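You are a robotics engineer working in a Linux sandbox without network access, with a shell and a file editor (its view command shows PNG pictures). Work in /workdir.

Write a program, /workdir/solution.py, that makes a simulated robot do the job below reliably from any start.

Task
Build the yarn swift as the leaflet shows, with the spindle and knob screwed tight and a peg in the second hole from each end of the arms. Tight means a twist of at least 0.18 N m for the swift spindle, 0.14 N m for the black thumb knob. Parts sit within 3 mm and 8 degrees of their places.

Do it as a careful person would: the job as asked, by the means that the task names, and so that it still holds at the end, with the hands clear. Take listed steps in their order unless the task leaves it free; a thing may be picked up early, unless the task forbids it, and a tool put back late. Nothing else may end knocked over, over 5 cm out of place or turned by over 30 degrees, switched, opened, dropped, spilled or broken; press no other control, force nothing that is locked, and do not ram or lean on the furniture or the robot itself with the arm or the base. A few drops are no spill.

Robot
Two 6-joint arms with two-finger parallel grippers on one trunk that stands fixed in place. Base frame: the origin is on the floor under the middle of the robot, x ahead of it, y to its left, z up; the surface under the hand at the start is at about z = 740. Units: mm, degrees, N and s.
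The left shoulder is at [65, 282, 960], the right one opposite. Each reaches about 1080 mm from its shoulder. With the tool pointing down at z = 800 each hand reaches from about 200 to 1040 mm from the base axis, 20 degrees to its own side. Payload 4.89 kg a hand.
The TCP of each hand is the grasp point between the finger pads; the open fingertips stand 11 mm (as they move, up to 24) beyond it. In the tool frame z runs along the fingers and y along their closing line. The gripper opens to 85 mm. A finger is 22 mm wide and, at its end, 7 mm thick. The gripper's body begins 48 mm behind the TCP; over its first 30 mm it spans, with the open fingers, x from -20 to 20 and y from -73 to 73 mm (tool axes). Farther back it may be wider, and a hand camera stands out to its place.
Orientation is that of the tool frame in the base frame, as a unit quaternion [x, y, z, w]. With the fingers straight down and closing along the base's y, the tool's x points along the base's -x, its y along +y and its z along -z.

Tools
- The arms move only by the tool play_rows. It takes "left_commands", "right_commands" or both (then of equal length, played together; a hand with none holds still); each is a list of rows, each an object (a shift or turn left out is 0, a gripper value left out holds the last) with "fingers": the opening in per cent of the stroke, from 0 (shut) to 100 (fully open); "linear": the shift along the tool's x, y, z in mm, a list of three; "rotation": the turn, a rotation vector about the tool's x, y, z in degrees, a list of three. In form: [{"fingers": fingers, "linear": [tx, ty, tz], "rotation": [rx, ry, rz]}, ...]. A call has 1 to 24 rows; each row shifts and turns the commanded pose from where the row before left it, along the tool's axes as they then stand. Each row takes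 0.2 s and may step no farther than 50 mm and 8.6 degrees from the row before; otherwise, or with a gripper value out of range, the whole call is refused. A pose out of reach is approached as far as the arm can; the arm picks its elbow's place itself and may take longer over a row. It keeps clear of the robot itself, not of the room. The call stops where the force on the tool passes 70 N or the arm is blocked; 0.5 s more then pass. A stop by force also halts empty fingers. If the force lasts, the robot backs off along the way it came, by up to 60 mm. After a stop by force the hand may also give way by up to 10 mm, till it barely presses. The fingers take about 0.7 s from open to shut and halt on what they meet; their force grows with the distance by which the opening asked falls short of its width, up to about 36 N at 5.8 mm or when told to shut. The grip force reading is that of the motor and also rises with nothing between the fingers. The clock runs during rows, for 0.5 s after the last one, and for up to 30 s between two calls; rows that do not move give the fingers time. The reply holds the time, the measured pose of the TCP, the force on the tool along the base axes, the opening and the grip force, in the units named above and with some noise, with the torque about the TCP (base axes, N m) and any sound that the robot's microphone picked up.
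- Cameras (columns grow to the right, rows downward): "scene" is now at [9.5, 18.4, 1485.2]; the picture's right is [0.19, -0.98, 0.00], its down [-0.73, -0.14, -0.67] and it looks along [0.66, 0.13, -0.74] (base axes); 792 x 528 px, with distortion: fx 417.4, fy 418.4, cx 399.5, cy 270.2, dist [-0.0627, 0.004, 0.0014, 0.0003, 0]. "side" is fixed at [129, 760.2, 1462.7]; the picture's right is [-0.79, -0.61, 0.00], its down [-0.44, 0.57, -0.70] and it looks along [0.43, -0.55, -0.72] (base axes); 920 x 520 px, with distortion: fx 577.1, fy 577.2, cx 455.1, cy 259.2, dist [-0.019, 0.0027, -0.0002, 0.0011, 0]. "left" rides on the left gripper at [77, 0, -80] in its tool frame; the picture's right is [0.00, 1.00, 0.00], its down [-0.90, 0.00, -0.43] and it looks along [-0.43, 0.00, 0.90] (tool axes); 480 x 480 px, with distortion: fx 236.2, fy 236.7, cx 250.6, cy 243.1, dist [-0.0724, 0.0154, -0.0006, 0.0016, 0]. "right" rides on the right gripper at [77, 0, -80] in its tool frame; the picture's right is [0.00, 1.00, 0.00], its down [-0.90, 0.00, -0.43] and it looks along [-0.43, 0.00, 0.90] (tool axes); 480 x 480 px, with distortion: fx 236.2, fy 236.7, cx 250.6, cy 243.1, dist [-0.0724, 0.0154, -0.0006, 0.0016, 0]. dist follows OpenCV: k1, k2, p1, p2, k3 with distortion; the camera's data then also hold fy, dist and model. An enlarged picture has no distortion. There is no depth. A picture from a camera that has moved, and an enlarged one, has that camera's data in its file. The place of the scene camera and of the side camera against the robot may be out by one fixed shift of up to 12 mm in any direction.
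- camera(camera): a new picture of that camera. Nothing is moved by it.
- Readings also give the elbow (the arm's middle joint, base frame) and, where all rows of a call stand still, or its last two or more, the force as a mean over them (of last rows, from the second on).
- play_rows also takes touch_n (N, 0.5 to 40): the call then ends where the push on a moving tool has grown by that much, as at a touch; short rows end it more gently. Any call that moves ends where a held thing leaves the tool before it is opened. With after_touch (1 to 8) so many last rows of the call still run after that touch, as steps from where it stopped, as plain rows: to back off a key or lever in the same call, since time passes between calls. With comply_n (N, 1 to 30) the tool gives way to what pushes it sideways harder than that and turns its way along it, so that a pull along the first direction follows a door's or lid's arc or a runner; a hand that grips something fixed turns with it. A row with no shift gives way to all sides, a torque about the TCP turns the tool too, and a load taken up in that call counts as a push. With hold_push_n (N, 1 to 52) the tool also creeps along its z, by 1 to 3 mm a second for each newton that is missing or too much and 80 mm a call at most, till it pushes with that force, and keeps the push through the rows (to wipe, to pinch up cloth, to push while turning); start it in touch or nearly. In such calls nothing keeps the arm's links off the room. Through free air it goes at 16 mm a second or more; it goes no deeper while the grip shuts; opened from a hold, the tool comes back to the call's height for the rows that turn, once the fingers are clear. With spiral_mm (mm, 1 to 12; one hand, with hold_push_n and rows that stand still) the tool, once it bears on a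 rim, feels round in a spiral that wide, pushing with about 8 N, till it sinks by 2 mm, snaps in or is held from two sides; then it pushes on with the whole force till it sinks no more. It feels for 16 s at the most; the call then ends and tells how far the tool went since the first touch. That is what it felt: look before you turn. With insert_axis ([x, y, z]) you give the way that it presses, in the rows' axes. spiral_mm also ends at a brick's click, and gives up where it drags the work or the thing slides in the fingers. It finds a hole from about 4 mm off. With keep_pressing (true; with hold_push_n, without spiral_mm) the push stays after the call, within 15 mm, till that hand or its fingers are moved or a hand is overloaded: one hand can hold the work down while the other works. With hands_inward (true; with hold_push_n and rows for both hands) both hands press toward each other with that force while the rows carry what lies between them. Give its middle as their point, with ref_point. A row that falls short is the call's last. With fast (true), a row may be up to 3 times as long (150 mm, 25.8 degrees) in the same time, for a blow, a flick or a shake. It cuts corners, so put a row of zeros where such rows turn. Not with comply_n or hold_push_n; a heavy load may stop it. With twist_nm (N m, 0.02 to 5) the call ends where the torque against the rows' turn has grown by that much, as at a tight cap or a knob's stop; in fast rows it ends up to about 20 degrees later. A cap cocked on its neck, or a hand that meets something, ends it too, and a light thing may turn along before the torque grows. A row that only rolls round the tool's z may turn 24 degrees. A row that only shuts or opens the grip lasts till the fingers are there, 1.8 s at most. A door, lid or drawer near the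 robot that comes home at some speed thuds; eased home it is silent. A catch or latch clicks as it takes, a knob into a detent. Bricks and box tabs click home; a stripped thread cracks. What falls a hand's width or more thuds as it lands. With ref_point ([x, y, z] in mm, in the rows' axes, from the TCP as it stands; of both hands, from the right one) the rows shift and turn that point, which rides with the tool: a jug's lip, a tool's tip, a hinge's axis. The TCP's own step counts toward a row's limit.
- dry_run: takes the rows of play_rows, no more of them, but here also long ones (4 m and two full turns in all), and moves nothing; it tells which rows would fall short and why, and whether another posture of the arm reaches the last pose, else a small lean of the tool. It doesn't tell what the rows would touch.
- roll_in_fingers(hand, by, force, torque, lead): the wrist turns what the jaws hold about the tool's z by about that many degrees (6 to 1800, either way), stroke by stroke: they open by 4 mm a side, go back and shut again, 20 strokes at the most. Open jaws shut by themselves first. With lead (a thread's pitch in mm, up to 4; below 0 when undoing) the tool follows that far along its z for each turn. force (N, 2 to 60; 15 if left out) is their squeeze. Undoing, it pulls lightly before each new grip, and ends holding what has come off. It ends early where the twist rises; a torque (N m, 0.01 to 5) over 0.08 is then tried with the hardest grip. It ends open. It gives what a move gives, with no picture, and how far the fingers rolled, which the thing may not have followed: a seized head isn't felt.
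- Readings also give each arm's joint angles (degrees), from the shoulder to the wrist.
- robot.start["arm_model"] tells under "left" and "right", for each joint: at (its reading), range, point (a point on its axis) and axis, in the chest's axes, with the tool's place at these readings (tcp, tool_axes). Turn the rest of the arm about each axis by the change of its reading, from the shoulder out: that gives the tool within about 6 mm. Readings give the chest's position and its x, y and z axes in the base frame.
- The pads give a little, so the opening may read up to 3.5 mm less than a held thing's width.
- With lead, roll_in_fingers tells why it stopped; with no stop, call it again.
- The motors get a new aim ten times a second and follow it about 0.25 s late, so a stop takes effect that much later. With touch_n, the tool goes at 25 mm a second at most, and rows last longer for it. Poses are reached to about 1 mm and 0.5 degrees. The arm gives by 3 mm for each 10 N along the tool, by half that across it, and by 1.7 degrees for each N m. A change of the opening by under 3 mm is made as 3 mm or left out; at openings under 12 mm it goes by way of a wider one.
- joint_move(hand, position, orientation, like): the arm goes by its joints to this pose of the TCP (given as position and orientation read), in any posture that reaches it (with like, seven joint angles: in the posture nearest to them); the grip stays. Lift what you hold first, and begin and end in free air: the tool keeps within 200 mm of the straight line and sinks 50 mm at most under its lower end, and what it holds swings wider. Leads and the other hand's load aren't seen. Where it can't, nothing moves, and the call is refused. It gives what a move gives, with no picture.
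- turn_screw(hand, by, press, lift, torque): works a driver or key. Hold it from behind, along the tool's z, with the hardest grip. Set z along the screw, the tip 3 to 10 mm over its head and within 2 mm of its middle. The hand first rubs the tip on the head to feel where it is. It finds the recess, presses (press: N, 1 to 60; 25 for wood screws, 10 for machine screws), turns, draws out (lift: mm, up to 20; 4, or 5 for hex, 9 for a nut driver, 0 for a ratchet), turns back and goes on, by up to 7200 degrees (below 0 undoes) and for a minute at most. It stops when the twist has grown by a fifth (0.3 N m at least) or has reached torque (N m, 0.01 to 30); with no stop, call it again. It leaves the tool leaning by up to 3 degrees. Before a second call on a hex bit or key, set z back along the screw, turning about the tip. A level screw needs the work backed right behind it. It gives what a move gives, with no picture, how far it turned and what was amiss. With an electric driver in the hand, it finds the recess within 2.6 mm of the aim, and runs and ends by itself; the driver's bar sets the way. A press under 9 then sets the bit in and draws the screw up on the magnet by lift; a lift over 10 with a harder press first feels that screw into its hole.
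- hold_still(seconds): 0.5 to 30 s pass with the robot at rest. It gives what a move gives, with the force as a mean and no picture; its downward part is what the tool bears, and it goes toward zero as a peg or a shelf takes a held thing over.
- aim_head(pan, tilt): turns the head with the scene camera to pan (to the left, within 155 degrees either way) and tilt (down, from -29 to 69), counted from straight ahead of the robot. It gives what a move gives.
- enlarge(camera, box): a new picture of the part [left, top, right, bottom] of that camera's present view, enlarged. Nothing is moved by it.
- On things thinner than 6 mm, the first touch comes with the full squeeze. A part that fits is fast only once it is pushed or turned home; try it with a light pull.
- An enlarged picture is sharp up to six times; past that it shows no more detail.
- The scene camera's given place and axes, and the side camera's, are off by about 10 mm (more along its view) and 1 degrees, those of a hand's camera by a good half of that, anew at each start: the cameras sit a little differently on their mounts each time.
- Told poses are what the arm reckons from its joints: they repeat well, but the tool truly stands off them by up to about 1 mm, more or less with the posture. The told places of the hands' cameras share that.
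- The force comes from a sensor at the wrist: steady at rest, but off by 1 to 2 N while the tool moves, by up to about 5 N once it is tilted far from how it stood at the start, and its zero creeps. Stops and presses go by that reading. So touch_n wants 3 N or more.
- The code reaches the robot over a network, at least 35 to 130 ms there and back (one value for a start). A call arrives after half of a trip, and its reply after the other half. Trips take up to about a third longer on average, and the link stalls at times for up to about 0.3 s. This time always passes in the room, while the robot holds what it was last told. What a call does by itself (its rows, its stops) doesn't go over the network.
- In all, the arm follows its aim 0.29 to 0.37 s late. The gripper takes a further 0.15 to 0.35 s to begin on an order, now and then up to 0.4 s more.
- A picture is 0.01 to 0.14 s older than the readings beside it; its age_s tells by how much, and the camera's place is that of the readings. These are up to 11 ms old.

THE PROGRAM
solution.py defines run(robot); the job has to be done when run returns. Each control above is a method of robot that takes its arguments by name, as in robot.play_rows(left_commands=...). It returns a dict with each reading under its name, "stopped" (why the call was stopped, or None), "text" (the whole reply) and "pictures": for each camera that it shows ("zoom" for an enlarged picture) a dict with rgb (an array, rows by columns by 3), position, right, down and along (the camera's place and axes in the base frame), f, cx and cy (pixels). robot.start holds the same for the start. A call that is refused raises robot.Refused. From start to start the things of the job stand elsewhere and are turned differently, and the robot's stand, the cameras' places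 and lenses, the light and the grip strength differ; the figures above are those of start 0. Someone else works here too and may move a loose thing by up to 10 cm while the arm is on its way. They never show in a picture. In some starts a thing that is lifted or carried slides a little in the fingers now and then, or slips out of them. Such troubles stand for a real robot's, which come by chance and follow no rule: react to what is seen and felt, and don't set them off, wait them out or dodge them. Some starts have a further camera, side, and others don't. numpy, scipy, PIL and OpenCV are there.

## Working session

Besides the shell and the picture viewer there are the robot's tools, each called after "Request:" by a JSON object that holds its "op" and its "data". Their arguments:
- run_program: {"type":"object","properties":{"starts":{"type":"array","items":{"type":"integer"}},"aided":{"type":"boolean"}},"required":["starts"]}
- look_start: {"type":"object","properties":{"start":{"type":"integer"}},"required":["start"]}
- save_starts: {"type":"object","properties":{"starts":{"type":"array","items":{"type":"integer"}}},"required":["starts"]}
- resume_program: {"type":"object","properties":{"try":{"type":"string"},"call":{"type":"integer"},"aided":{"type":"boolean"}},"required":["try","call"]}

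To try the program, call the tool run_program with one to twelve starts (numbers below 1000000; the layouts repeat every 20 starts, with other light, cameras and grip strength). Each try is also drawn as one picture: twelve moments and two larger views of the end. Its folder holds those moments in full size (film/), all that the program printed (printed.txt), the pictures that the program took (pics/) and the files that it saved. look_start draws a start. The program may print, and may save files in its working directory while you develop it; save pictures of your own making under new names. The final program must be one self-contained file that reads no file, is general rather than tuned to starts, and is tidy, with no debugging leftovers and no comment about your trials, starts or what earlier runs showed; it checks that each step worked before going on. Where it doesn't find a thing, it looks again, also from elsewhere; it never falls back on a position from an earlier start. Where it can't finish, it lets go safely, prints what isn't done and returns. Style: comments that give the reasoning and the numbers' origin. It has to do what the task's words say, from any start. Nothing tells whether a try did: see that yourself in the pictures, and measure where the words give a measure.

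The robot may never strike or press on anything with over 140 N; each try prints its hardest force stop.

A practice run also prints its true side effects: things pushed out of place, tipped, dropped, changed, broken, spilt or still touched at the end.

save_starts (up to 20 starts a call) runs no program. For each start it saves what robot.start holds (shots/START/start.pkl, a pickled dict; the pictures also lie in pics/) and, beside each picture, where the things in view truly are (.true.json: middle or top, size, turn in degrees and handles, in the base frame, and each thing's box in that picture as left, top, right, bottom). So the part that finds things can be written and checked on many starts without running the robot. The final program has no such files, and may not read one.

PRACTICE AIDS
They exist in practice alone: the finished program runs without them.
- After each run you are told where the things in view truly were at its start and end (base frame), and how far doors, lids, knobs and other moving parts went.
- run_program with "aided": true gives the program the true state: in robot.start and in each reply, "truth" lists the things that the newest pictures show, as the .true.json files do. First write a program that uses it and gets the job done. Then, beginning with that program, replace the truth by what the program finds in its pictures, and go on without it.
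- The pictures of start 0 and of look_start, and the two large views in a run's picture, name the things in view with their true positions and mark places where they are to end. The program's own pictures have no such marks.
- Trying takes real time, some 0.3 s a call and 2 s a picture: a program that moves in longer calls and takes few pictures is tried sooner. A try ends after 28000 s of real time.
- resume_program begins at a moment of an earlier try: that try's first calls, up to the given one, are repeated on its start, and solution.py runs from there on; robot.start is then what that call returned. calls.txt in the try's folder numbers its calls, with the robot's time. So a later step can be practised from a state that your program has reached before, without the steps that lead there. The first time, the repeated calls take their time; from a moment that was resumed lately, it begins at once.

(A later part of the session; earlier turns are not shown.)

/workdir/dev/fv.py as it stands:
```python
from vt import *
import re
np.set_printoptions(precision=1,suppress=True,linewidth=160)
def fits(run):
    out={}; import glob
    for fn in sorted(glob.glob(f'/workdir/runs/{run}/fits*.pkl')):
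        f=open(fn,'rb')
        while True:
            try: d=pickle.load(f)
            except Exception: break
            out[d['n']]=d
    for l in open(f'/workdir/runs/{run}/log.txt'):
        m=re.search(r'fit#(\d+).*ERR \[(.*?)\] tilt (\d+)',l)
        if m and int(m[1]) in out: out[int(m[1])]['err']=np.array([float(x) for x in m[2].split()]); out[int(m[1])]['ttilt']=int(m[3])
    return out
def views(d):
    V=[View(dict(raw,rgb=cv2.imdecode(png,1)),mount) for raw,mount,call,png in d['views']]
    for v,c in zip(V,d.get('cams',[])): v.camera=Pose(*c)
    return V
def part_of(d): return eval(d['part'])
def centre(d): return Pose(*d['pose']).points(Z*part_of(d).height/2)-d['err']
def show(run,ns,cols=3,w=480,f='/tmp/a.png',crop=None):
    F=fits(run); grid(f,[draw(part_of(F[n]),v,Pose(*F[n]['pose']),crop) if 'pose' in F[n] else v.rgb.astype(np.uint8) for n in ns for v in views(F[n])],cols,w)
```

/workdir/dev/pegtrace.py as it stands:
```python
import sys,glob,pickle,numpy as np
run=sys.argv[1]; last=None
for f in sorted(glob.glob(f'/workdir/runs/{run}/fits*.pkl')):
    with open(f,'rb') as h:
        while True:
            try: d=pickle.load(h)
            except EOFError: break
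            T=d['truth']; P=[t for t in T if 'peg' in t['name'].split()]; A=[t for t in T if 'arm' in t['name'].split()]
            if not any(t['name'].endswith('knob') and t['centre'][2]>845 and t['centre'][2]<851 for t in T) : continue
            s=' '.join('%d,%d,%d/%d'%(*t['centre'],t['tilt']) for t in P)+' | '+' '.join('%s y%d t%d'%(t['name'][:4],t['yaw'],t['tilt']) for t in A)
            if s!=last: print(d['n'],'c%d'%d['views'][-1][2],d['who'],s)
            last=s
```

```bash
cd /workdir && sed -n '/^1620\|^162[0-9]/,/^1645/p' runs/037_start4/log.txt | sed -E 's/ +/ /g' | cut -c1-150 | head -20; echo; tail -32 runs/037_start4/log.txt | sed -E 's/ +/ /g' | cut -c1-170; python3 dev/pegtrace.py 037_start4 | tail -7; cd dev; python3 - <<'EOF'
from fv import *
F=fits('037_start4'); n=max(F); show('037_start4',[n-9,n-4,n-3,n-2,n-1,n],3,480)
EOF
```

```text
1620.2 c384 fit#159 aim peg hole q 0.59 [668.1 -95.6 829. ] tilt 0.0 yaw 0.0 d [0.1 0.6 0. ] | ERR [-0.5 -0.4]
1620.2 c385 fit#160 watch peg hole q 0.48 [665.6 -95.9 829.8] tilt 0.0 yaw 0.0 d [-2.5 -0.3 0.8] | ERR [-3.1 -0.6]
1620.2 c385 fit#161 watch peg q 0.69 [667.7 -96. 853.2] tilt 0.2 yaw 0.0 d [-0.3 -0. 0.1] | ERR [ 0.9 -0.1 0.2] tilt 0
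1620.2 c385 fit#162 watch peg q 0.68 [667.1 -95.9 853.2] tilt 0.2 yaw -0.0 d [-0.5 0. 0. ] | ERR [0.3 0.1 0.2] tilt 0
1620.2 c385 fit#163 watch peg q 0.69 [667.7 -95.9 853.2] tilt 0.2 yaw -0.0 d [ 0.6 -0. 0. ] | ERR [0.8 0.1 0.2] tilt 0
1620.2 c385 held [ 0. 0. 69.5] axis [-0.2 0.2]
1628.6 c392 land off [-0.2 0.1 0.1]
1628.6 c393 fit#164 neighbour peg hole q 0.54 [641.6 -73.9 829.4] tilt 0.0 yaw -43.2 d [ 0.2 -0. -0.3] | ERR [-27. 21.4]
1630.1 c394 lower 825.5 off [-0.2 -0.1 -0.4] [ 0.4 0.4 -0.6]
1630.1 c395 fit#165 neighbour peg hole q 0.47 [641.6 -73.9 828.7] tilt 0.0 yaw -43.2 d [ 0.1 -0. -0.8] | ERR [-27. 21.4]
1631.5 c396 lower 826.2 off [-0.3 -0. 0.2] [ 0. 0.9 -1.3]
1631.5 c396 >>> the peg catches in its hole; trying again
1633.2 c397 lower 831.0 off [-0.2 0.1 0. ] [-0.3 0.5 -1.5]
1634.5 c398 lower 843.0 off [-0.2 -0.1 -0.1] [-0.2 0.8 -1.6]
1635.4 c400 fit#166 aim peg hole q 0.60 [667.9 -95.6 829. ] tilt 0.0 yaw 0.0 d [-0. 0.6 0. ] | ERR [-0.7 -0.3]
1635.4 c401 fit#167 watch peg hole q 0.49 [665.6 -95.9 829.8] tilt 0.0 yaw 0.0 d [-2.4 -0.3 0.8] | ERR [-3. -0.6]
1635.4 c401 fit#168 watch peg q 0.69 [667.4 -95.9 853.2] tilt 0.2 yaw -0.0 d [-0.2 0. -0.3] | ERR [0.6 0.1 0.2] tilt 0
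1635.4 c401 fit#169 watch peg q 0.69 [667.1 -95.7 853.2] tilt 0.2 yaw -0.0 d [-0.3 0.3 0. ] | ERR [0.3 0.3 0.2] tilt 0
1635.4 c401 fit#170 watch peg q 0.68 [667.4 -95.7 853.3] tilt 0.1 yaw -0.0 d [ 0.3 -0. 0.1] | ERR [0.5 0.3 0.3] tilt 0
1635.4 c401 held [ 0.3 0.3 69.7] axis [-0.1 0.1]

1741.0 c517 lower 814.0 off [ 0.1 -0. 0.4] [-0.2 0.7 -1.3]
1741.0 c518 fit#216 neighbour peg hole q 0.62 [505.4 -76.3 829.4] tilt 0.0 yaw 45.5 d [-0.1 0. -0.1] | ERR [20.9 22.2]
1741.0 c518 HELD pale t0 y45 dark t0 y-44 | [666, 83, 866] t0 [483, 80, 866] t0 [484, -99, 868] t0 [667, -97, 866] t0
1744.0 c521 fit#217 peg_is_in peg q 0.86 [481.6 -99.8 814.2] tilt 0.2 yaw 0.1 d [-1.2 0. -0.1] | ERR [-2.2 -0.8 1.2] tilt 0
1744.0 c521 IN True
1744.0 c522 AFTER pale t0 y45 dark t0 y-44 | [666, 83, 866] t0 [482, 80, 866] t0 [484, -99, 866] t0 [667, -97, 866] t0
1745.9 c524 fit#218 check dark arm q 0.42 [574.5 -8. 811. ] tilt 0.0 yaw -43.6 d [-0.5 0.2 0. ] | ERR [-0.5 -0. 0. ] tilt 0 dyaw 0.4
1745.9 c526 fit#219 check dark arm q 0.42 [574.4 -8.2 811. ] tilt 0.0 yaw -43.6 d [-0.1 -0.2 0. ] | ERR [-0.6 -0.2 0. ] tilt 0 dyaw 0.4
1745.9 c527 fit#220 check pale arm q 0.43 [574.5 -8.4 811. ] tilt 0.0 yaw 45.3 d [ 0.1 -0.2 0. ] | ERR [-0.5 -0.4 0. ] tilt 0 dyaw 0.3
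1745.9 c527 grasp right peg [667.2 -96.6 813. ] tilt 0.0 yaw 0.0 tool yaw -0 lean 0 open 33.5 clear 31.0
1750.0 c531 fit#221 pick peg q 0.84 [668. -96.5 813. ] tilt 0.0 yaw 0.0 d [0.8 0.1 0. ] | ERR [1. 0.5 0. ] tilt 0
1759.7 c537 shut w 16.0 [668.3 -96.4 883.2]
1762.1 c540 fit#222 aim peg hole q 0.60 [667.5 -96.2 829. ] tilt 0.0 yaw 0.0 d [0.2 0.5 0. ] | ERR [0.4 0.8]
1762.1 c541 fit#223 watch peg hole q 0.53 [664.8 -96.5 830. ] tilt 0.0 yaw 0.0 d [-2.6 -0.4 1. ] | ERR [-2.3 0.4]
1762.1 c541 fit#224 watch peg q 0.69 [667.6 -96.1 853.2] tilt 0.3 yaw 0.0 d [-0.1 0. -0.6] | ERR [ 0.8 0.7 -0.8] tilt 1
1762.1 c541 fit#225 watch peg q 0.72 [667.1 -95.6 853.2] tilt 0.6 yaw 0.0 d [-0.5 0.5 -0. ] | ERR [ 0.3 0.9 -0.8] tilt 1
1762.1 c541 fit#226 watch peg q 0.68 [667.5 -95.6 853.3] tilt 0.6 yaw 0.0 d [ 0.4 -0. 0.2] | ERR [ 0.7 0.9 -0.7] tilt 1
1762.1 c541 held [ 1. 0.5 70.7] axis [-0.5 -0.3]
1768.4 c546 land off [-0.2 0.1 0.2]
1768.4 c547 fit#227 neighbour peg hole q 0.52 [641. -74.2 829.5] tilt 0.0 yaw -43.6 d [ 0.3 -0. -0.5] | ERR [-26.1 22.7]
1769.9 c548 lower 825.5 off [-0.2 -0.2 -0.1] [ 0.6 0.3 -1. ]
1769.9 c549 fit#228 neighbour peg hole q 0.53 [641.2 -74.2 829.1] tilt 0.0 yaw -43.6 d [ 0.1 -0. -0.4] | ERR [-25.9 22.7]
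1771.2 c550 lower 818.0 off [-0.7 -0.5 0.1] [ 0.1 0.3 -1.6]
1771.2 c551 fit#229 neighbour peg hole q 0.54 [641. -74.2 831.9] tilt 0.0 yaw -43.6 d [-0. 0. 2.4] | ERR [-26.1 22.7]
1772.4 c552 lower 814.0 off [ 0.1 -0.2 -0.5] [-0.2 0.6 -2. ]
1772.4 c553 fit#230 neighbour peg hole q 0.53 [639.2 -74.2 829.8] tilt 0.0 yaw -43.6 d [-1.8 0. 0.3] | ERR [-25.3 24.3]
1772.4 c553 HELD pale t1 y45 dark t0 y-45 | [667, 82, 867] t2 [448, 26, 749] t89 [481, -102, 867] t6 [667, -97, 867] t1
1773.9 c554 TEXT ['heard: thud']
1775.4 c556 fit#231 peg_is_in peg q 0.82 [666.4 -96.5 812.5] tilt 2.8 yaw 1.0 d [ 1.9 0.5 -1.5] | ERR [-3.9 -7.4 -1.6] tilt 5
1775.4 c556 IN True
1775.4 c557 AFTER pale t0 y57 dark t1 y-33 | [703, 213, 749] t89 [448, 26, 749] t89 [524, -58, 837] t89 [674, -78, 864] t4
1775.4 c557 real 778.6549651622772 cpu 53.49348628
225 c540 watch 666,83,866/0 482,81,866/0 484,-99,866/0 667,-96,907/1 | pale y45 t0 dark y-44 t0
226 c541 watch 666,83,866/0 482,81,866/0 484,-99,866/0 667,-97,907/1 | pale y45 t0 dark y-44 t0
227 c547 neighbour 666,83,866/0 482,81,866/0 484,-99,866/0 666,-97,891/0 | pale y45 t0 dark y-44 t0
228 c549 neighbour 666,83,866/0 483,80,867/1 484,-99,866/0 666,-97,879/0 | pale y45 t0 dark y-44 t1
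229 c551 neighbour 664,82,870/1 479,83,868/5 484,-99,866/0 666,-97,871/1 | pale y45 t1 dark y-44 t1
230 c553 neighbour 667,82,867/2 448,26,749/89 481,-102,867/6 667,-97,867/1 | pale y45 t1 dark y-45 t0
231 c556 peg_is_in 703,213,749/89 448,26,749/89 522,-56,838/90 673,-89,867/5 | pale y51 t1 dark y-39 t1
```

View /tmp/a.png

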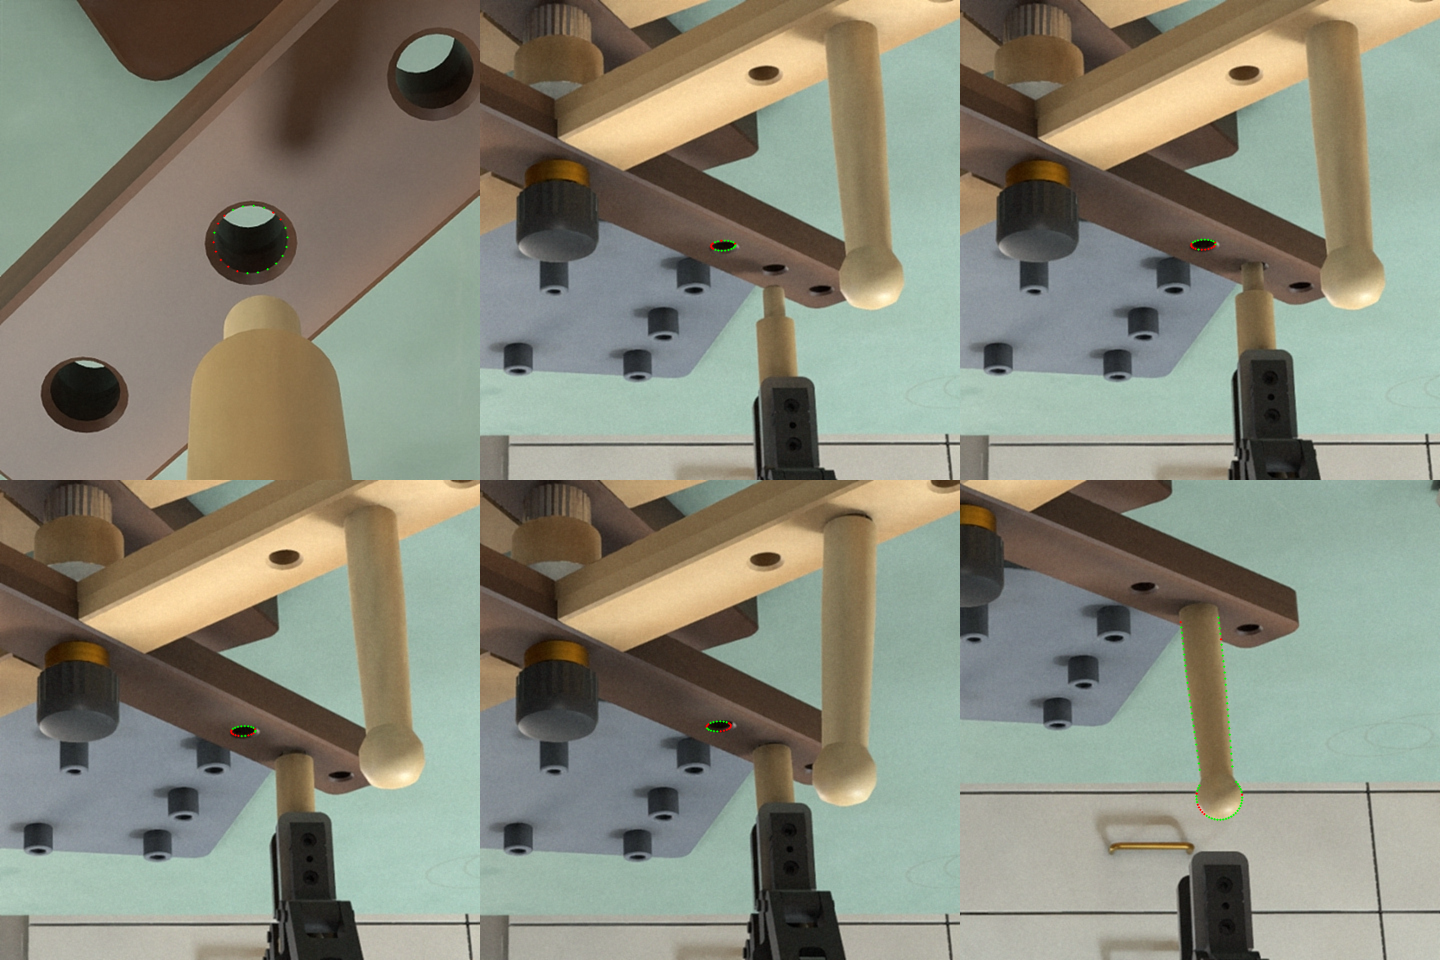

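```bash
cd /workdir && ls && wc -l src/*.py && cat src/a_head.py src/b_parts.py
```

```text
__pycache__
build.sh
dev
last.sh
mont.py
pics
runs
shots
solution.py
src
src_v1
src_v2
src_v3
start0
xb.sh
xp.sh
  107 src/a_head.py
  152 src/b_parts.py
  276 src/c_vision.py
  220 src/d_hand.py
  466 src/e_bench.py
  576 src/f_job.py
   87 src/z_debug.py
 1884 total
"""Builds the yarn swift in the leaflet's order.

Units are mm, degrees and newtons, in the robot's base frame.  The left hand
handles the four bars and the right hand the small parts.  Every part is found
by its colour, measured by laying its outline over the edges in pictures of the
hand cameras, measured again in the fingers, set down under a touch guard and
then looked for in its seat.
"""
from collections import namedtuple

import cv2
import numpy as np
from scipy.optimize import least_squares
from scipy.spatial.transform import Rotation

TABLE = 740.0  # height of the table, from the robot's description
X, Y, Z = np.eye(3)
RANDOM = np.random.default_rng(0)


class Trouble(Exception):
    """A step went wrong in a way that a new attempt may put right."""


class Slipped(Trouble):
    """A part has fallen out of the fingers."""


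class GiveUp(Exception):
    """The job cannot be finished."""


# ------------------------------------------------------------------ geometry

def turn(vector):
    """Rotation matrix (or a stack of them) for a rotation vector in degrees."""
    return Rotation.from_rotvec(vector, degrees=True).as_matrix()


def turn_of(matrix):
    return Rotation.from_matrix(matrix).as_rotvec(degrees=True)


def unit(vector):
    return vector / (np.linalg.norm(vector, axis=-1, keepdims=True) + 1e-9)


def heading(vector):
    return float(np.degrees(np.arctan2(vector[1], vector[0])))


def wrap(angle, period=360.0):
    return (angle + period / 2) % period - period / 2


def tilt_of(axis):
    """Angle between an axis and the vertical."""
    return float(np.degrees(np.arccos(np.clip(axis[2], -1, 1))))


def at_height(point, z):
    return np.array([point[0], point[1], z], float)


class Pose(namedtuple("Pose", "p R")):
    """A place and a set of axes; `a @ b` is pose b taken in the frame of a."""

    def __matmul__(self, other):
        return Pose(self.p + self.R @ other.p, self.R @ other.R)

    def inverse(self):
        return Pose(-self.R.T @ self.p, self.R.T)

    def shifted(self, shift):
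        return Pose(self.p + shift, self.R)

    def points(self, local):
        return self.p + np.asarray(local, float) @ self.R.T

    def moved(self, local):
        """The same axes at a point that is given in them."""
        return Pose(self.points(local), self.R)

    @property
    def axis(self):
        return self.R[:, 2]

    @property
    def tilt(self):
        return tilt_of(self.axis)

    @property
    def yaw(self):
        return heading(self.R[:, 0])


def upright(point, yaw=0.0):
    return Pose(np.array(point, float), turn(Z * yaw))


def downward(yaw=0.0, pitch=0.0):
    """Tool axes, fingers down.  At yaw 0 the camera is on the robot's side.

    A positive pitch raises the camera and points the fingers toward its side.
    """
    return turn(Z * yaw) @ np.diag([-1.0, 1.0, -1.0]) @ turn(Y * pitch)


# --------------------------------------------------------------------- parts
# A part's origin is the middle of its underside; z is up and a bar lies along
# x.  Sizes were measured on the kit's parts.  An outline is a list of points
# with their tangents, one row of six numbers each.

def arc(centre, radius, count, span=360.0, u=X, v=Y):
    angle = np.radians(((np.arange(count) + 0.5) / count - 0.5) * span)[:, None]
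    return np.hstack([centre + radius * (np.cos(angle) * u + np.sin(angle) * v),
                      np.cos(angle) * v - np.sin(angle) * u])


def line(start, end, count):
    start, end = np.array(start, float), np.array(end, float)
    share = ((np.arange(count) + 0.5) / count)[:, None]
    return np.hstack([start + share * (end - start), np.tile(unit(end - start), (count, 1))])


class Bar:
    """A foot or an arm, with a half-lap notch in its top or its underside."""
    round = tall = False

    def __init__(self, name, colour, length, width, height, holes, notch_up):
        self.name, self.colour, self.holes, self.notch_up = name, colour, holes, notch_up
        self.length, self.width, self.height, self.bare = length, width, height, self

    def outline(self, eye):
        end, side, top = self.length / 2, self.width / 2, self.height
        notch = side + 0.5
        edges = []
        for s in (1, -1):
            # The edges have a 1.5 mm chamfer; a side that faces the camera
            # shows its lower edge as well.
            levels = [(side, top - 1.4)] + [(side, 1.0)] * int(s * eye[1] > side + 20)
            for y, z in levels:
                edges += [line([k * (notch + 2), s * y, z], [k * (end - 8), s * y, z], 16) for k in (1, -1)]
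            edges.append(line([s * end, 8 - side, top - 1], [s * end, side - 8, top - 1], 6))
            if self.notch_up:
                edges += [line([s * notch, 3 - side, top], [s * notch, side - 3, top], 6),
                          line([3 - notch, s * side, top / 2], [notch - 3, s * side, top / 2], 4)]
        for x, radius in self.holes:
            z = (top / 2 if self.notch_up and x == 0 else top) - (1.0 if radius > 3.55 else 0.0)
            edges.append(arc([x, 0, z], radius, 24 if x == 0 else 12))
        return np.vstack(edges)

    def contains(self, points):
        """A bar's outline leaves out by itself what the bar hides."""
        return np.zeros(points.shape[:-1], bool)

    def patches(self, lying=False):
        """Points that show the part's colour, and points that must not."""
        end, top = self.length / 2, self.height
        along = np.linspace(10 - end, end - 10, 14)
        inside = [[x, s * (self.width / 2 - 6), top] for x in along for s in (1, -1)]
        outside = [[s * (end + gap), y, top] for s in (1, -1) for gap in (8, 16) for y in (-6, 6)]
        outside += [[x, s * (self.width / 2 + 8), top] for x in along[1::4] for s in (1, -1)]
        return np.array(inside), np.array(outside)

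    def body(self):
        """Points over the part's surface, for clearance checks."""
        return np.array([[x, y, z] for x in np.linspace(-0.5, 0.5, 61) * self.length
                         for y in np.linspace(-0.5, 0.5, 5) * self.width for z in (0, self.height)])


class Round:
    """A turned part.  Its outline is drawn with x pointing toward the camera.

    circles are its sharp edges (radius, z), walls its solid stretches (radius,
    z, radius, z), ball is (radius, z), and face is the (radius, z) of the
    coloured top that the search looks for.  stem holds the circles and walls
    of a lower end that a socket or hole hides; `bare` is the part with them.
    """
    round = True

    def __init__(self, name, colour, width, height, circles, walls=(), ball=None, face=None, stem=None):
        self.name, self.colour, self.width, self.height = name, colour, width, height
        self.circles, self.walls, self.ball = circles, walls, ball
        self.face = face or (width / 2, height)
        self.length, self.tall = max(width, height), height > 2 * width
        self.bare = self if stem is None else Round(name, colour, width, height, circles + stem[0],
                                                    walls + stem[1], ball, face)

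    def lower_end(self, top):
        """The bare part up to that height."""
        return Round(self.name, None, self.width, top, [c for c in self.bare.circles if c[1] <= top],
                     [w for w in self.bare.walls if w[3] <= top])

    def outline(self, eye):
        edges = [arc(Z * z, r, int(12 + 2 * r)) for r, z in self.circles]
        for r0, z0, r1, z1 in self.walls:
            edges += [line([0, s * r0, z0], [0, s * r1, z1], int(2 + (z1 - z0) / 3)) for s in (1, -1)]
        if self.ball:
            r, z = self.ball
            edges.append(arc(Z * z, r, 36, span=260, u=np.cross(unit(eye - Z * z), Y)))
        return np.vstack(edges)

    def contains(self, points):
        """Which points lie more than 0.5 mm deep in the part."""
        radius, height = np.hypot(points[..., 0], points[..., 1]) + 0.5, points[..., 2]
        inside = [(z0 < height) & (height < z1) & (radius < r0 + (r1 - r0) * (height - z0) / (z1 - z0))
                  for r0, z0, r1, z1 in self.walls]
        if self.ball:
            inside.append(np.hypot(radius, height - self.ball[1]) < self.ball[0])
        return np.any(inside + [height < -1e3], axis=0)

    def patches(self, lying=False):
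        if self.ball or lying:
            flanks = [(r0, z) for r0, z0, _, z1 in self.walls for z in np.arange(z0 + 2, z1 - 1, 5.0)]
            inside = [[0, s * 0.4 * r, z] for r, z in flanks for s in (1, -1)]
            outside = [[0, s * (r + 6), z] for r, z in flanks for s in (1, -1)]
            return np.array(inside), np.array(outside + [[0, s, self.height + 6] for s in (-4, 4)])
        r, z = self.face
        return arc(Z * z, max(r - 4, 8.5), 12)[:, :3], arc(Z * z, r + 5, 12, span=240, u=-X)[:, :3]

    def body(self):
        return np.vstack([arc(Z * z, r0, 12)[:, :3] for r0, z0, _, z1 in self.bare.walls
                          for z in np.linspace(z0, z1, int(2 + (z1 - z0) / 10))]
                         + [arc(Z * self.height, 5, 6)[:, :3]])


ARM_HOLES = [(s * x, 5.0) for x in (95, 128, 161) for s in (1, -1)]
SECOND_HOLE = 128.0  # from the middle of an arm: the second hole from its end

NOTCHED_FOOT = Bar("notched foot", "pale", 280, 40, 24, [(0, 3.55)], notch_up=True)
CROSS_FOOT = Bar("cross foot", "dark", 280, 40, 24, [(0, 3.6)], notch_up=False)
PALE_ARM = Bar("pale arm", "pale", 360, 34, 18, [(0, 4.4)] + ARM_HOLES, notch_up=True)
DARK_ARM = Bar("dark arm", "dark", 360, 34, 18, [(0, 4.4)] + ARM_HOLES, notch_up=False)
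SPACER = Round("spacer", "pale", 34, 22, [(17, 20.8), (4.4, 20.8), (17, 0.6), (4.4, 1.2)], [(17, 1.5, 17, 20.5)])
RING = Round("nylon ring", "white", 42, 9, [(21, 7.8), (4.4, 7.8), (21, 0.3)], [(21, 0.8, 21, 7.4)])
WASHER = Round("brass washer", "brass", 24, 9, [(12, 8.1), (11.2, 9), (4.4, 8.1), (5.2, 9), (11.9, 0.5)],
               [(12, 0.8, 12, 7.7)])
KNOB = Round("thumb knob", "black", 30, 20, [(14, 19.4), (14.8, 14), (14.9, 0.6), (3.6, 0)], [(15, 1, 15, 17)])
SPINDLE = Round("spindle", "steel", 26, 108, [(12.4, 37.8), (2.85, 108.3), (12.6, 22.1)],
                [(3.9, 39, 3.9, 106), (13, 22.6, 13, 37.4)], face=(13, 38), stem=([(2.2, 0.5)], [(3, 1.5, 3, 21)]))
PEG = Round("peg", "pale", 18, 106, [], [(8, 17, 8, 42), (8, 42, 6.6, 86)], ball=(9.2, 97),
            stem=([(8, 16.1), (3.9, 0.3)], [(4.55, 1.5, 4.55, 15)]))
SOCKET = Round("socket", "black", 18, 16, [], [(9, 0, 9, 16)])

# Single features to aim at, each with its origin in the plane of its mouth.
FOOT_HOLE = Round("foot's hole", None, 7, 0, [(3.55, 0)])
PEG_HOLE = Round("peg hole", None, 10, 0, [(5, -1)])
ROD_TIP = Round("rod's tip", None, 8, 0, [(2.85, 0.3)], [(3.9, -12, 3.9, -2)])
KNOB_BORE = Round("knob's bore", None, 7, 0, [(3.6, 0)])


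def middle(part, pose):
    return pose.moved(Z * part.height / 2)


def about_middle(part, pose, rotation):
    """The part's pose after a turn about its middle, given in its own axes."""
    return (middle(part, pose) @ Pose(np.zeros(3), turn(rotation))).moved(-Z * part.height / 2)
```

```bash
cd /workdir && cat src/c_vision.py
```

```text
# -------------------------------------------------------------------- vision

# Ranges of log brightness, log red/blue and log green excess, each counted
# from the green table in the same picture, which cancels exposure and cast.
COLOURS = {
    "table": ((-1.0, -0.16, -0.045), (0.5, 0.16, 0.06)),
    "board": ((-0.75, -0.12, -0.17), (-0.15, 0.12, -0.06)),
    "pale": ((-0.6, 0.26, -0.10), (0.6, 0.80, 0.02)),
    "dark": ((-1.4, 0.14, -0.22), (-0.1, 0.85, -0.11)),
    "white": ((0.02, -0.12, -0.16), (0.9, 0.16, -0.06)),
    "steel": ((-0.19, -0.12, -0.16), (0.9, 0.20, -0.06)),
    "brass": ((-1.0, 0.55, 0.02), (0.7, 2.00, 0.60)),
    "black": ((-1.7, -0.12, -0.17), (-0.55, 0.12, -0.06)),
}
FINGER_ROW = 290  # below this row of a whole picture the hand's own fingers show


class View:
    """A picture, with its camera's place corrected for the mounting error."""

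    def __init__(self, picture, mount):
        self.rgb = np.asarray(picture["rgb"], np.float32)
        self.told = Pose(np.array(picture["position"], float),
                         np.column_stack([picture[k] for k in ("right", "down", "along")]))
        self.focal = np.array([picture["f"], picture.get("fy", picture["f"])], np.float32)
        self.centre = np.array([picture["cx"], picture["cy"]], np.float32)
        self.dist = [float(k) for k in picture.get("dist", [0.0] * 5)]
        self.fields, self.masks = {}, {}
        self.correct(mount)

    def correct(self, mount):
        self.camera = self.told @ Pose(mount[:3], turn(mount[3:]))

    def pixels(self, q):
        """Pixels of points given in the camera's own axes (OpenCV lens model)."""
        k1, k2, p1, p2 = self.dist[:4]
        depth = np.maximum(q[..., 2], 1.0)
        a, b = q[..., 0] / depth, q[..., 1] / depth
        r = np.minimum(a * a + b * b, 4.0)
        k = 1 + r * (k1 + k2 * r)
        return (self.centre[0] + self.focal[0] * (a * k + 2 * p1 * a * b + p2 * (r + 2 * a * a)),
                self.centre[1] + self.focal[1] * (b * k + 2 * p2 * a * b + p1 * (r + 2 * b * b)))

    def project(self, points):
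        return self.pixels((points - self.camera.p) @ self.camera.R)

    def place(self, local, places, axes):
        """Pixels of a part's points for a whole stack of trial poses."""
        axes = (self.camera.R.T @ axes).astype(np.float32)
        places = ((places - self.camera.p) @ self.camera.R).astype(np.float32)
        return self.pixels(places[:, None] + local.astype(np.float32) @ axes.transpose(0, 2, 1))

    def edges(self, blur):
        """Edge direction as (cos, sin) of twice the gradient's angle.

        Dividing by the strongest gradient nearby makes faint and bold edges
        count alike and peak on the edge itself; the floor, a multiple of the
        median, keeps the grain of the picture from counting as an edge.
        """
        blur = max(0.7, round(blur * 4) / 4)
        if blur not in self.fields:
            image = cv2.GaussianBlur(np.sqrt(self.rgb), (0, 0), blur)
            # Dark wood differs from the grey board in hue more than in brightness.
            image -= 0.75 * image.mean(2, keepdims=True)
            gx, gy = (cv2.Sobel(image, cv2.CV_32F, *order) for order in ((1, 0), (0, 1)))
            xx, xy, yy = ((a * b).sum(2) for a, b in ((gx, gx), (gx, gy), (gy, gy)))
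            reach = 2 * int(1.5 * blur + 0.5) + 1
            scale = cv2.dilate(xx + yy, np.ones((reach, reach))) + 4 * np.median(xx + yy) + 1e-3
            self.fields[blur] = np.dstack([xx - yy, 2 * xy]) / scale[..., None]
        return self.fields[blur]

    def mask(self, colour):
        """1 where a whole picture shows that colour within the table's outline."""
        if not self.masks:
            red, green, blue = cv2.split(np.log(cv2.GaussianBlur(self.rgb, (0, 0), 0.9) + 8))
            tone = np.dstack([green, red - blue, green - (red + blue) / 2])
            greenish = (tone[..., 2] > 0.07) & (red < green + 0.03) & (green > 4.2)
            if greenish.any():
                tone -= np.median(tone[greenish], axis=0)
            found = {name: cv2.inRange(tone, *limits) // 255 for name, limits in COLOURS.items()}
            table = cv2.morphologyEx(found["table"], cv2.MORPH_OPEN, np.ones((9, 9)))
            within = np.zeros_like(table)
            if table.any():
                cv2.fillConvexPoly(within, cv2.convexHull(cv2.findNonZero(table)), 1)
            within[FINGER_ROW:] = 0
            self.masks = {name: (m * within).astype(np.float32) for name, m in found.items()}
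        return self.masks[colour]

    def blank(self, part, pose):
        """Takes a thing that is accounted for out of the mask of its colour."""
        points = pose.points(part.body())
        if ((points - self.camera.p) @ self.camera.axis).min() > 10:
            hull = cv2.convexHull(np.column_stack(self.project(points)).round().astype(np.int32))
            cv2.fillConvexPoly(self.mask(part.colour), hull, 0)


def look_up(image, pixels):
    """Bilinear values of an image at 2-D arrays of pixels; 0 outside it."""
    u, v = (np.asarray(c, np.float32) for c in pixels)
    step = 30000  # remap takes no more rows than 32767
    return np.concatenate([cv2.remap(image, u[i:i + step], v[i:i + step], cv2.INTER_LINEAR)
                           for i in range(0, len(u), step)])


def facing(view, places, axes):
    """The same poses, each spun about its z so that x points at the camera."""
    up = axes[:, :, 2]
    side = unit(np.cross(up, view.camera.p - places + 1e-3 * X))
    return np.stack([np.cross(side, up), side, up], axis=2)


def visible_outline(part, view, pose):
    """The part's outline, less what the part itself hides."""
    if part.round:
        pose = Pose(pose.p, facing(view, pose.p[None], pose.R[None])[0])
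    eye = pose.inverse().points(view.camera.p)
    outline = part.outline(eye)
    sights = outline[:, None, :3] + unit(eye - outline[:, None, :3]) * np.arange(1, 70, 1.0)[:, None]
    hidden = part.contains(sights).any(1)
    return outline if hidden.all() else outline[~hidden]


def edge_match(part, outline, view, places, axes, blurs):
    """For each trial pose and outline point, how well a picture edge runs there.

    blurs are in mm on the part.  Also tells which points lie in the picture.
    """
    if part.round:
        axes = facing(view, places, axes)
    u, v = view.place(outline[:, :3], places, axes)
    du, dv = view.place(outline[:, :3] + outline[:, 3:], places, axes)
    du, dv = du - u, dv - v
    per_mm = view.focal[0] / np.linalg.norm((places + axes @ Z * part.height / 2).mean(0) - view.camera.p)
    field = sum(look_up(view.edges(b * per_mm), (u, v)) for b in blurs) / len(blurs)
    match = (field[..., 0] * (dv * dv - du * du) - field[..., 1] * 2 * du * dv) / (du * du + dv * dv + 1e-6)
    rows, columns = view.rgb.shape[:2]
    return np.maximum(match, 0), (u > 0) & (u < columns - 1) & (v > 0) & (v < rows - 1)


def quality_of(part, view, pose):
    """The mean match of the outline in one picture, from 0 to 1."""
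    match, seen = edge_match(part, visible_outline(part, view, pose), view, pose.p[None], pose.R[None], (0.6,))
    return float(match[seen].sum() / max(seen.sum(), 0.4 * seen.size))


def colour_match(part, view, places, axes):
    """Share of the part that has its colour, less that of its surroundings."""
    patches = part.patches(lying=tilt_of(axes[0, :, 2]) > 45)
    if part.round:
        axes = facing(view, places, axes)
    inside, outside = (look_up(view.mask(part.colour), view.place(local, places, axes)).mean(1) for local in patches)
    if part.colour == "black":  # it shines in places, and its shadow is black too
        return 0.5 + 0.5 * inside - 0.15 * outside
    return inside - 0.7 * outside


def evolve(score, trials, keep, rounds):
    """Differential evolution from the best of many trials; best first."""
    values = score(trials)
    order = np.argsort(-values)[:keep]
    trials, values = trials[order], values[order]
    for _ in range(rounds):
        leaders = trials[RANDOM.integers(keep // 6, size=keep)]
        a, b = trials[RANDOM.integers(keep, size=(2, keep))]
        bred = trials + 0.6 * (leaders - trials) + RANDOM.uniform(0.3, 0.9, (keep, 1)) * (a - b)
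        new = score(bred)
        trials, values = np.where((new > values)[:, None], bred, trials), np.maximum(new, values)
        order = np.argsort(-values)
        trials, values = trials[order], values[order]
    return trials


def fit(part, views, guess, spread, frame=None, effort=2500):
    """The pose near `guess` whose outline best lies on the pictures' edges.

    spread gives the range of three shifts and three turns along the axes of
    `frame` (the top of the part, if left out); zero holds one fixed.  Returns
    the pose and its quality: the mean match, from 0 to 1, in the worst view.
    """
    frame = frame or guess.moved(Z * part.height)
    spread = np.array(spread, float)

    def poses(trials):
        moves = trials * spread
        turns = turn(moves[:, 3:] @ frame.R.T)
        return frame.p + moves[:, :3] @ frame.R.T + turns @ (guess.p - frame.p), turns @ guess.R

    def best(trials):
        return Pose(*(stack[0] for stack in poses(trials[:1])))

    def scorer(near, blurs):
        outlines = [visible_outline(part, view, near) for view in views]

        def score(trials):
            places, axes = poses(trials)
            match = sum(edge_match(part, outline, view, places, axes, blurs)[0].mean(1)
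                        for outline, view in zip(outlines, views))
            # A weak pull toward the guess settles what the views leave open.
            beyond = np.maximum(np.abs(trials) - 1, 0).sum(1)
            return match / len(views) - 0.02 * (trials ** 2).sum(1) - beyond
        return score

    free = spread > 0
    # Wide edges first, to find the right basin; then sharp ones, for precision.
    trials = evolve(scorer(guess, (1.5, 0.6)), RANDOM.uniform(-1, 1, (effort, 6)) * free, 96, 20)
    sharp = scorer(best(trials), (0.6, 0.3))
    pose = best(evolve(sharp, trials[:30].repeat(10, 0) + RANDOM.normal(0, 0.05, (300, 6)) * free, 60, 25))
    return pose, min(quality_of(part, view, pose) for view in views)


def candidates(part, view, level, lying, count):
    """Likely poses of a part with its middle at height `level`, from a grid search."""
    step = 4.0 if not part.round else 3.0 if lying and part.tall else 2.0
    x, y = np.meshgrid(np.arange(-480, 480, step), np.arange(-480, 480, step))
    middles = np.column_stack([x.ravel(), y.ravel(), np.zeros(x.size)]) + at_height(view.camera.p, level)
    # Only places with the colour close by are worth a test.
    coloured = middles + (0 if lying else part.patches()[0].mean(0) - Z * part.height / 2)
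    near = cv2.dilate(view.mask(part.colour), np.ones((7, 7)))
    middles = middles[look_up(near, view.project(coloured[:, None]))[:, 0] > 0.5]
    if not len(middles):
        return []
    if lying:
        turns = [turn(Z * yaw) @ turn(Y * 90) for yaw in (range(0, 360, 6) if part.tall else range(0, 180, 20))]
    else:
        turns = [turn(Z * yaw) for yaw in ([0] if part.round else range(-90, 90, 3))]
    scores = np.array([colour_match(part, view, middles - R[:, 2] * part.height / 2, np.tile(R, (len(middles), 1, 1)))
                       for R in turns])
    best, axes = scores.max(0), np.array(turns)[scores.argmax(0)]
    places = middles - axes[:, :, 2] * part.height / 2
    if part.round and not lying:  # shadows blur a small part's colour, but not its rim
        outline = visible_outline(part, view, upright(at_height(view.camera.p, places[0, 2]) + X * 100))
        best *= 2 * edge_match(part, outline, view, places, axes, (1.5,))[0].mean(1)
    found = []
    while len(found) < count and best.max() > 0.2:
        k = best.argmax()
        found.append(Pose(places[k], axes[k]))
        best[np.linalg.norm(places - places[k], axis=1) < 30] = 0
    return found


def spot(part, view, level, spread, lying=False, count=4):
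    """Sightings of a part in one whole picture as (merit, pose), best first."""
    found = []
    for guess in candidates(part, view, level, lying, count):
        if lying:
            pose, quality = fit(part.bare, [view], guess, spread, middle(part, guess), effort=1200)
        else:
            pose, quality = fit(part, [view], guess, spread, effort=600)
        found.append((quality * float(colour_match(part, view, pose.p[None], pose.R[None])[0]), pose))
    return sorted(found, key=lambda pair: -pair[0])


def solve_mount(views, marks, height, doubt):
    """The camera's mounting error from sightings of one point.

    marks are that point's pixels in the views; its height is known to within
    `doubt`.  The priors are the errors that the robot's description gives:
    about 6 mm and 0.6 degrees.  Returns the mount, the point and each view's
    leftover error in mm.
    """
    def misses(values):
        result = []
        for view, mark in zip(views, marks):
            view.correct(values[:6])
            scale = np.linalg.norm(values[6:] - view.camera.p) / view.focal[0]
            result.append((np.array(view.project(values[6:])) - mark) * scale)
        return np.array(result)

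    def residuals(values):
        return np.r_[misses(values).ravel() / 0.2, values[:3] / 6, values[3:6] / 0.6, (values[8] - height) / doubt]

    start = np.r_[np.zeros(6), at_height(views[0].told.p, height)]
    values = least_squares(residuals, least_squares(residuals, start).x, loss="soft_l1").x
    return values[:6], values[6:], np.linalg.norm(misses(values), axis=1)
```

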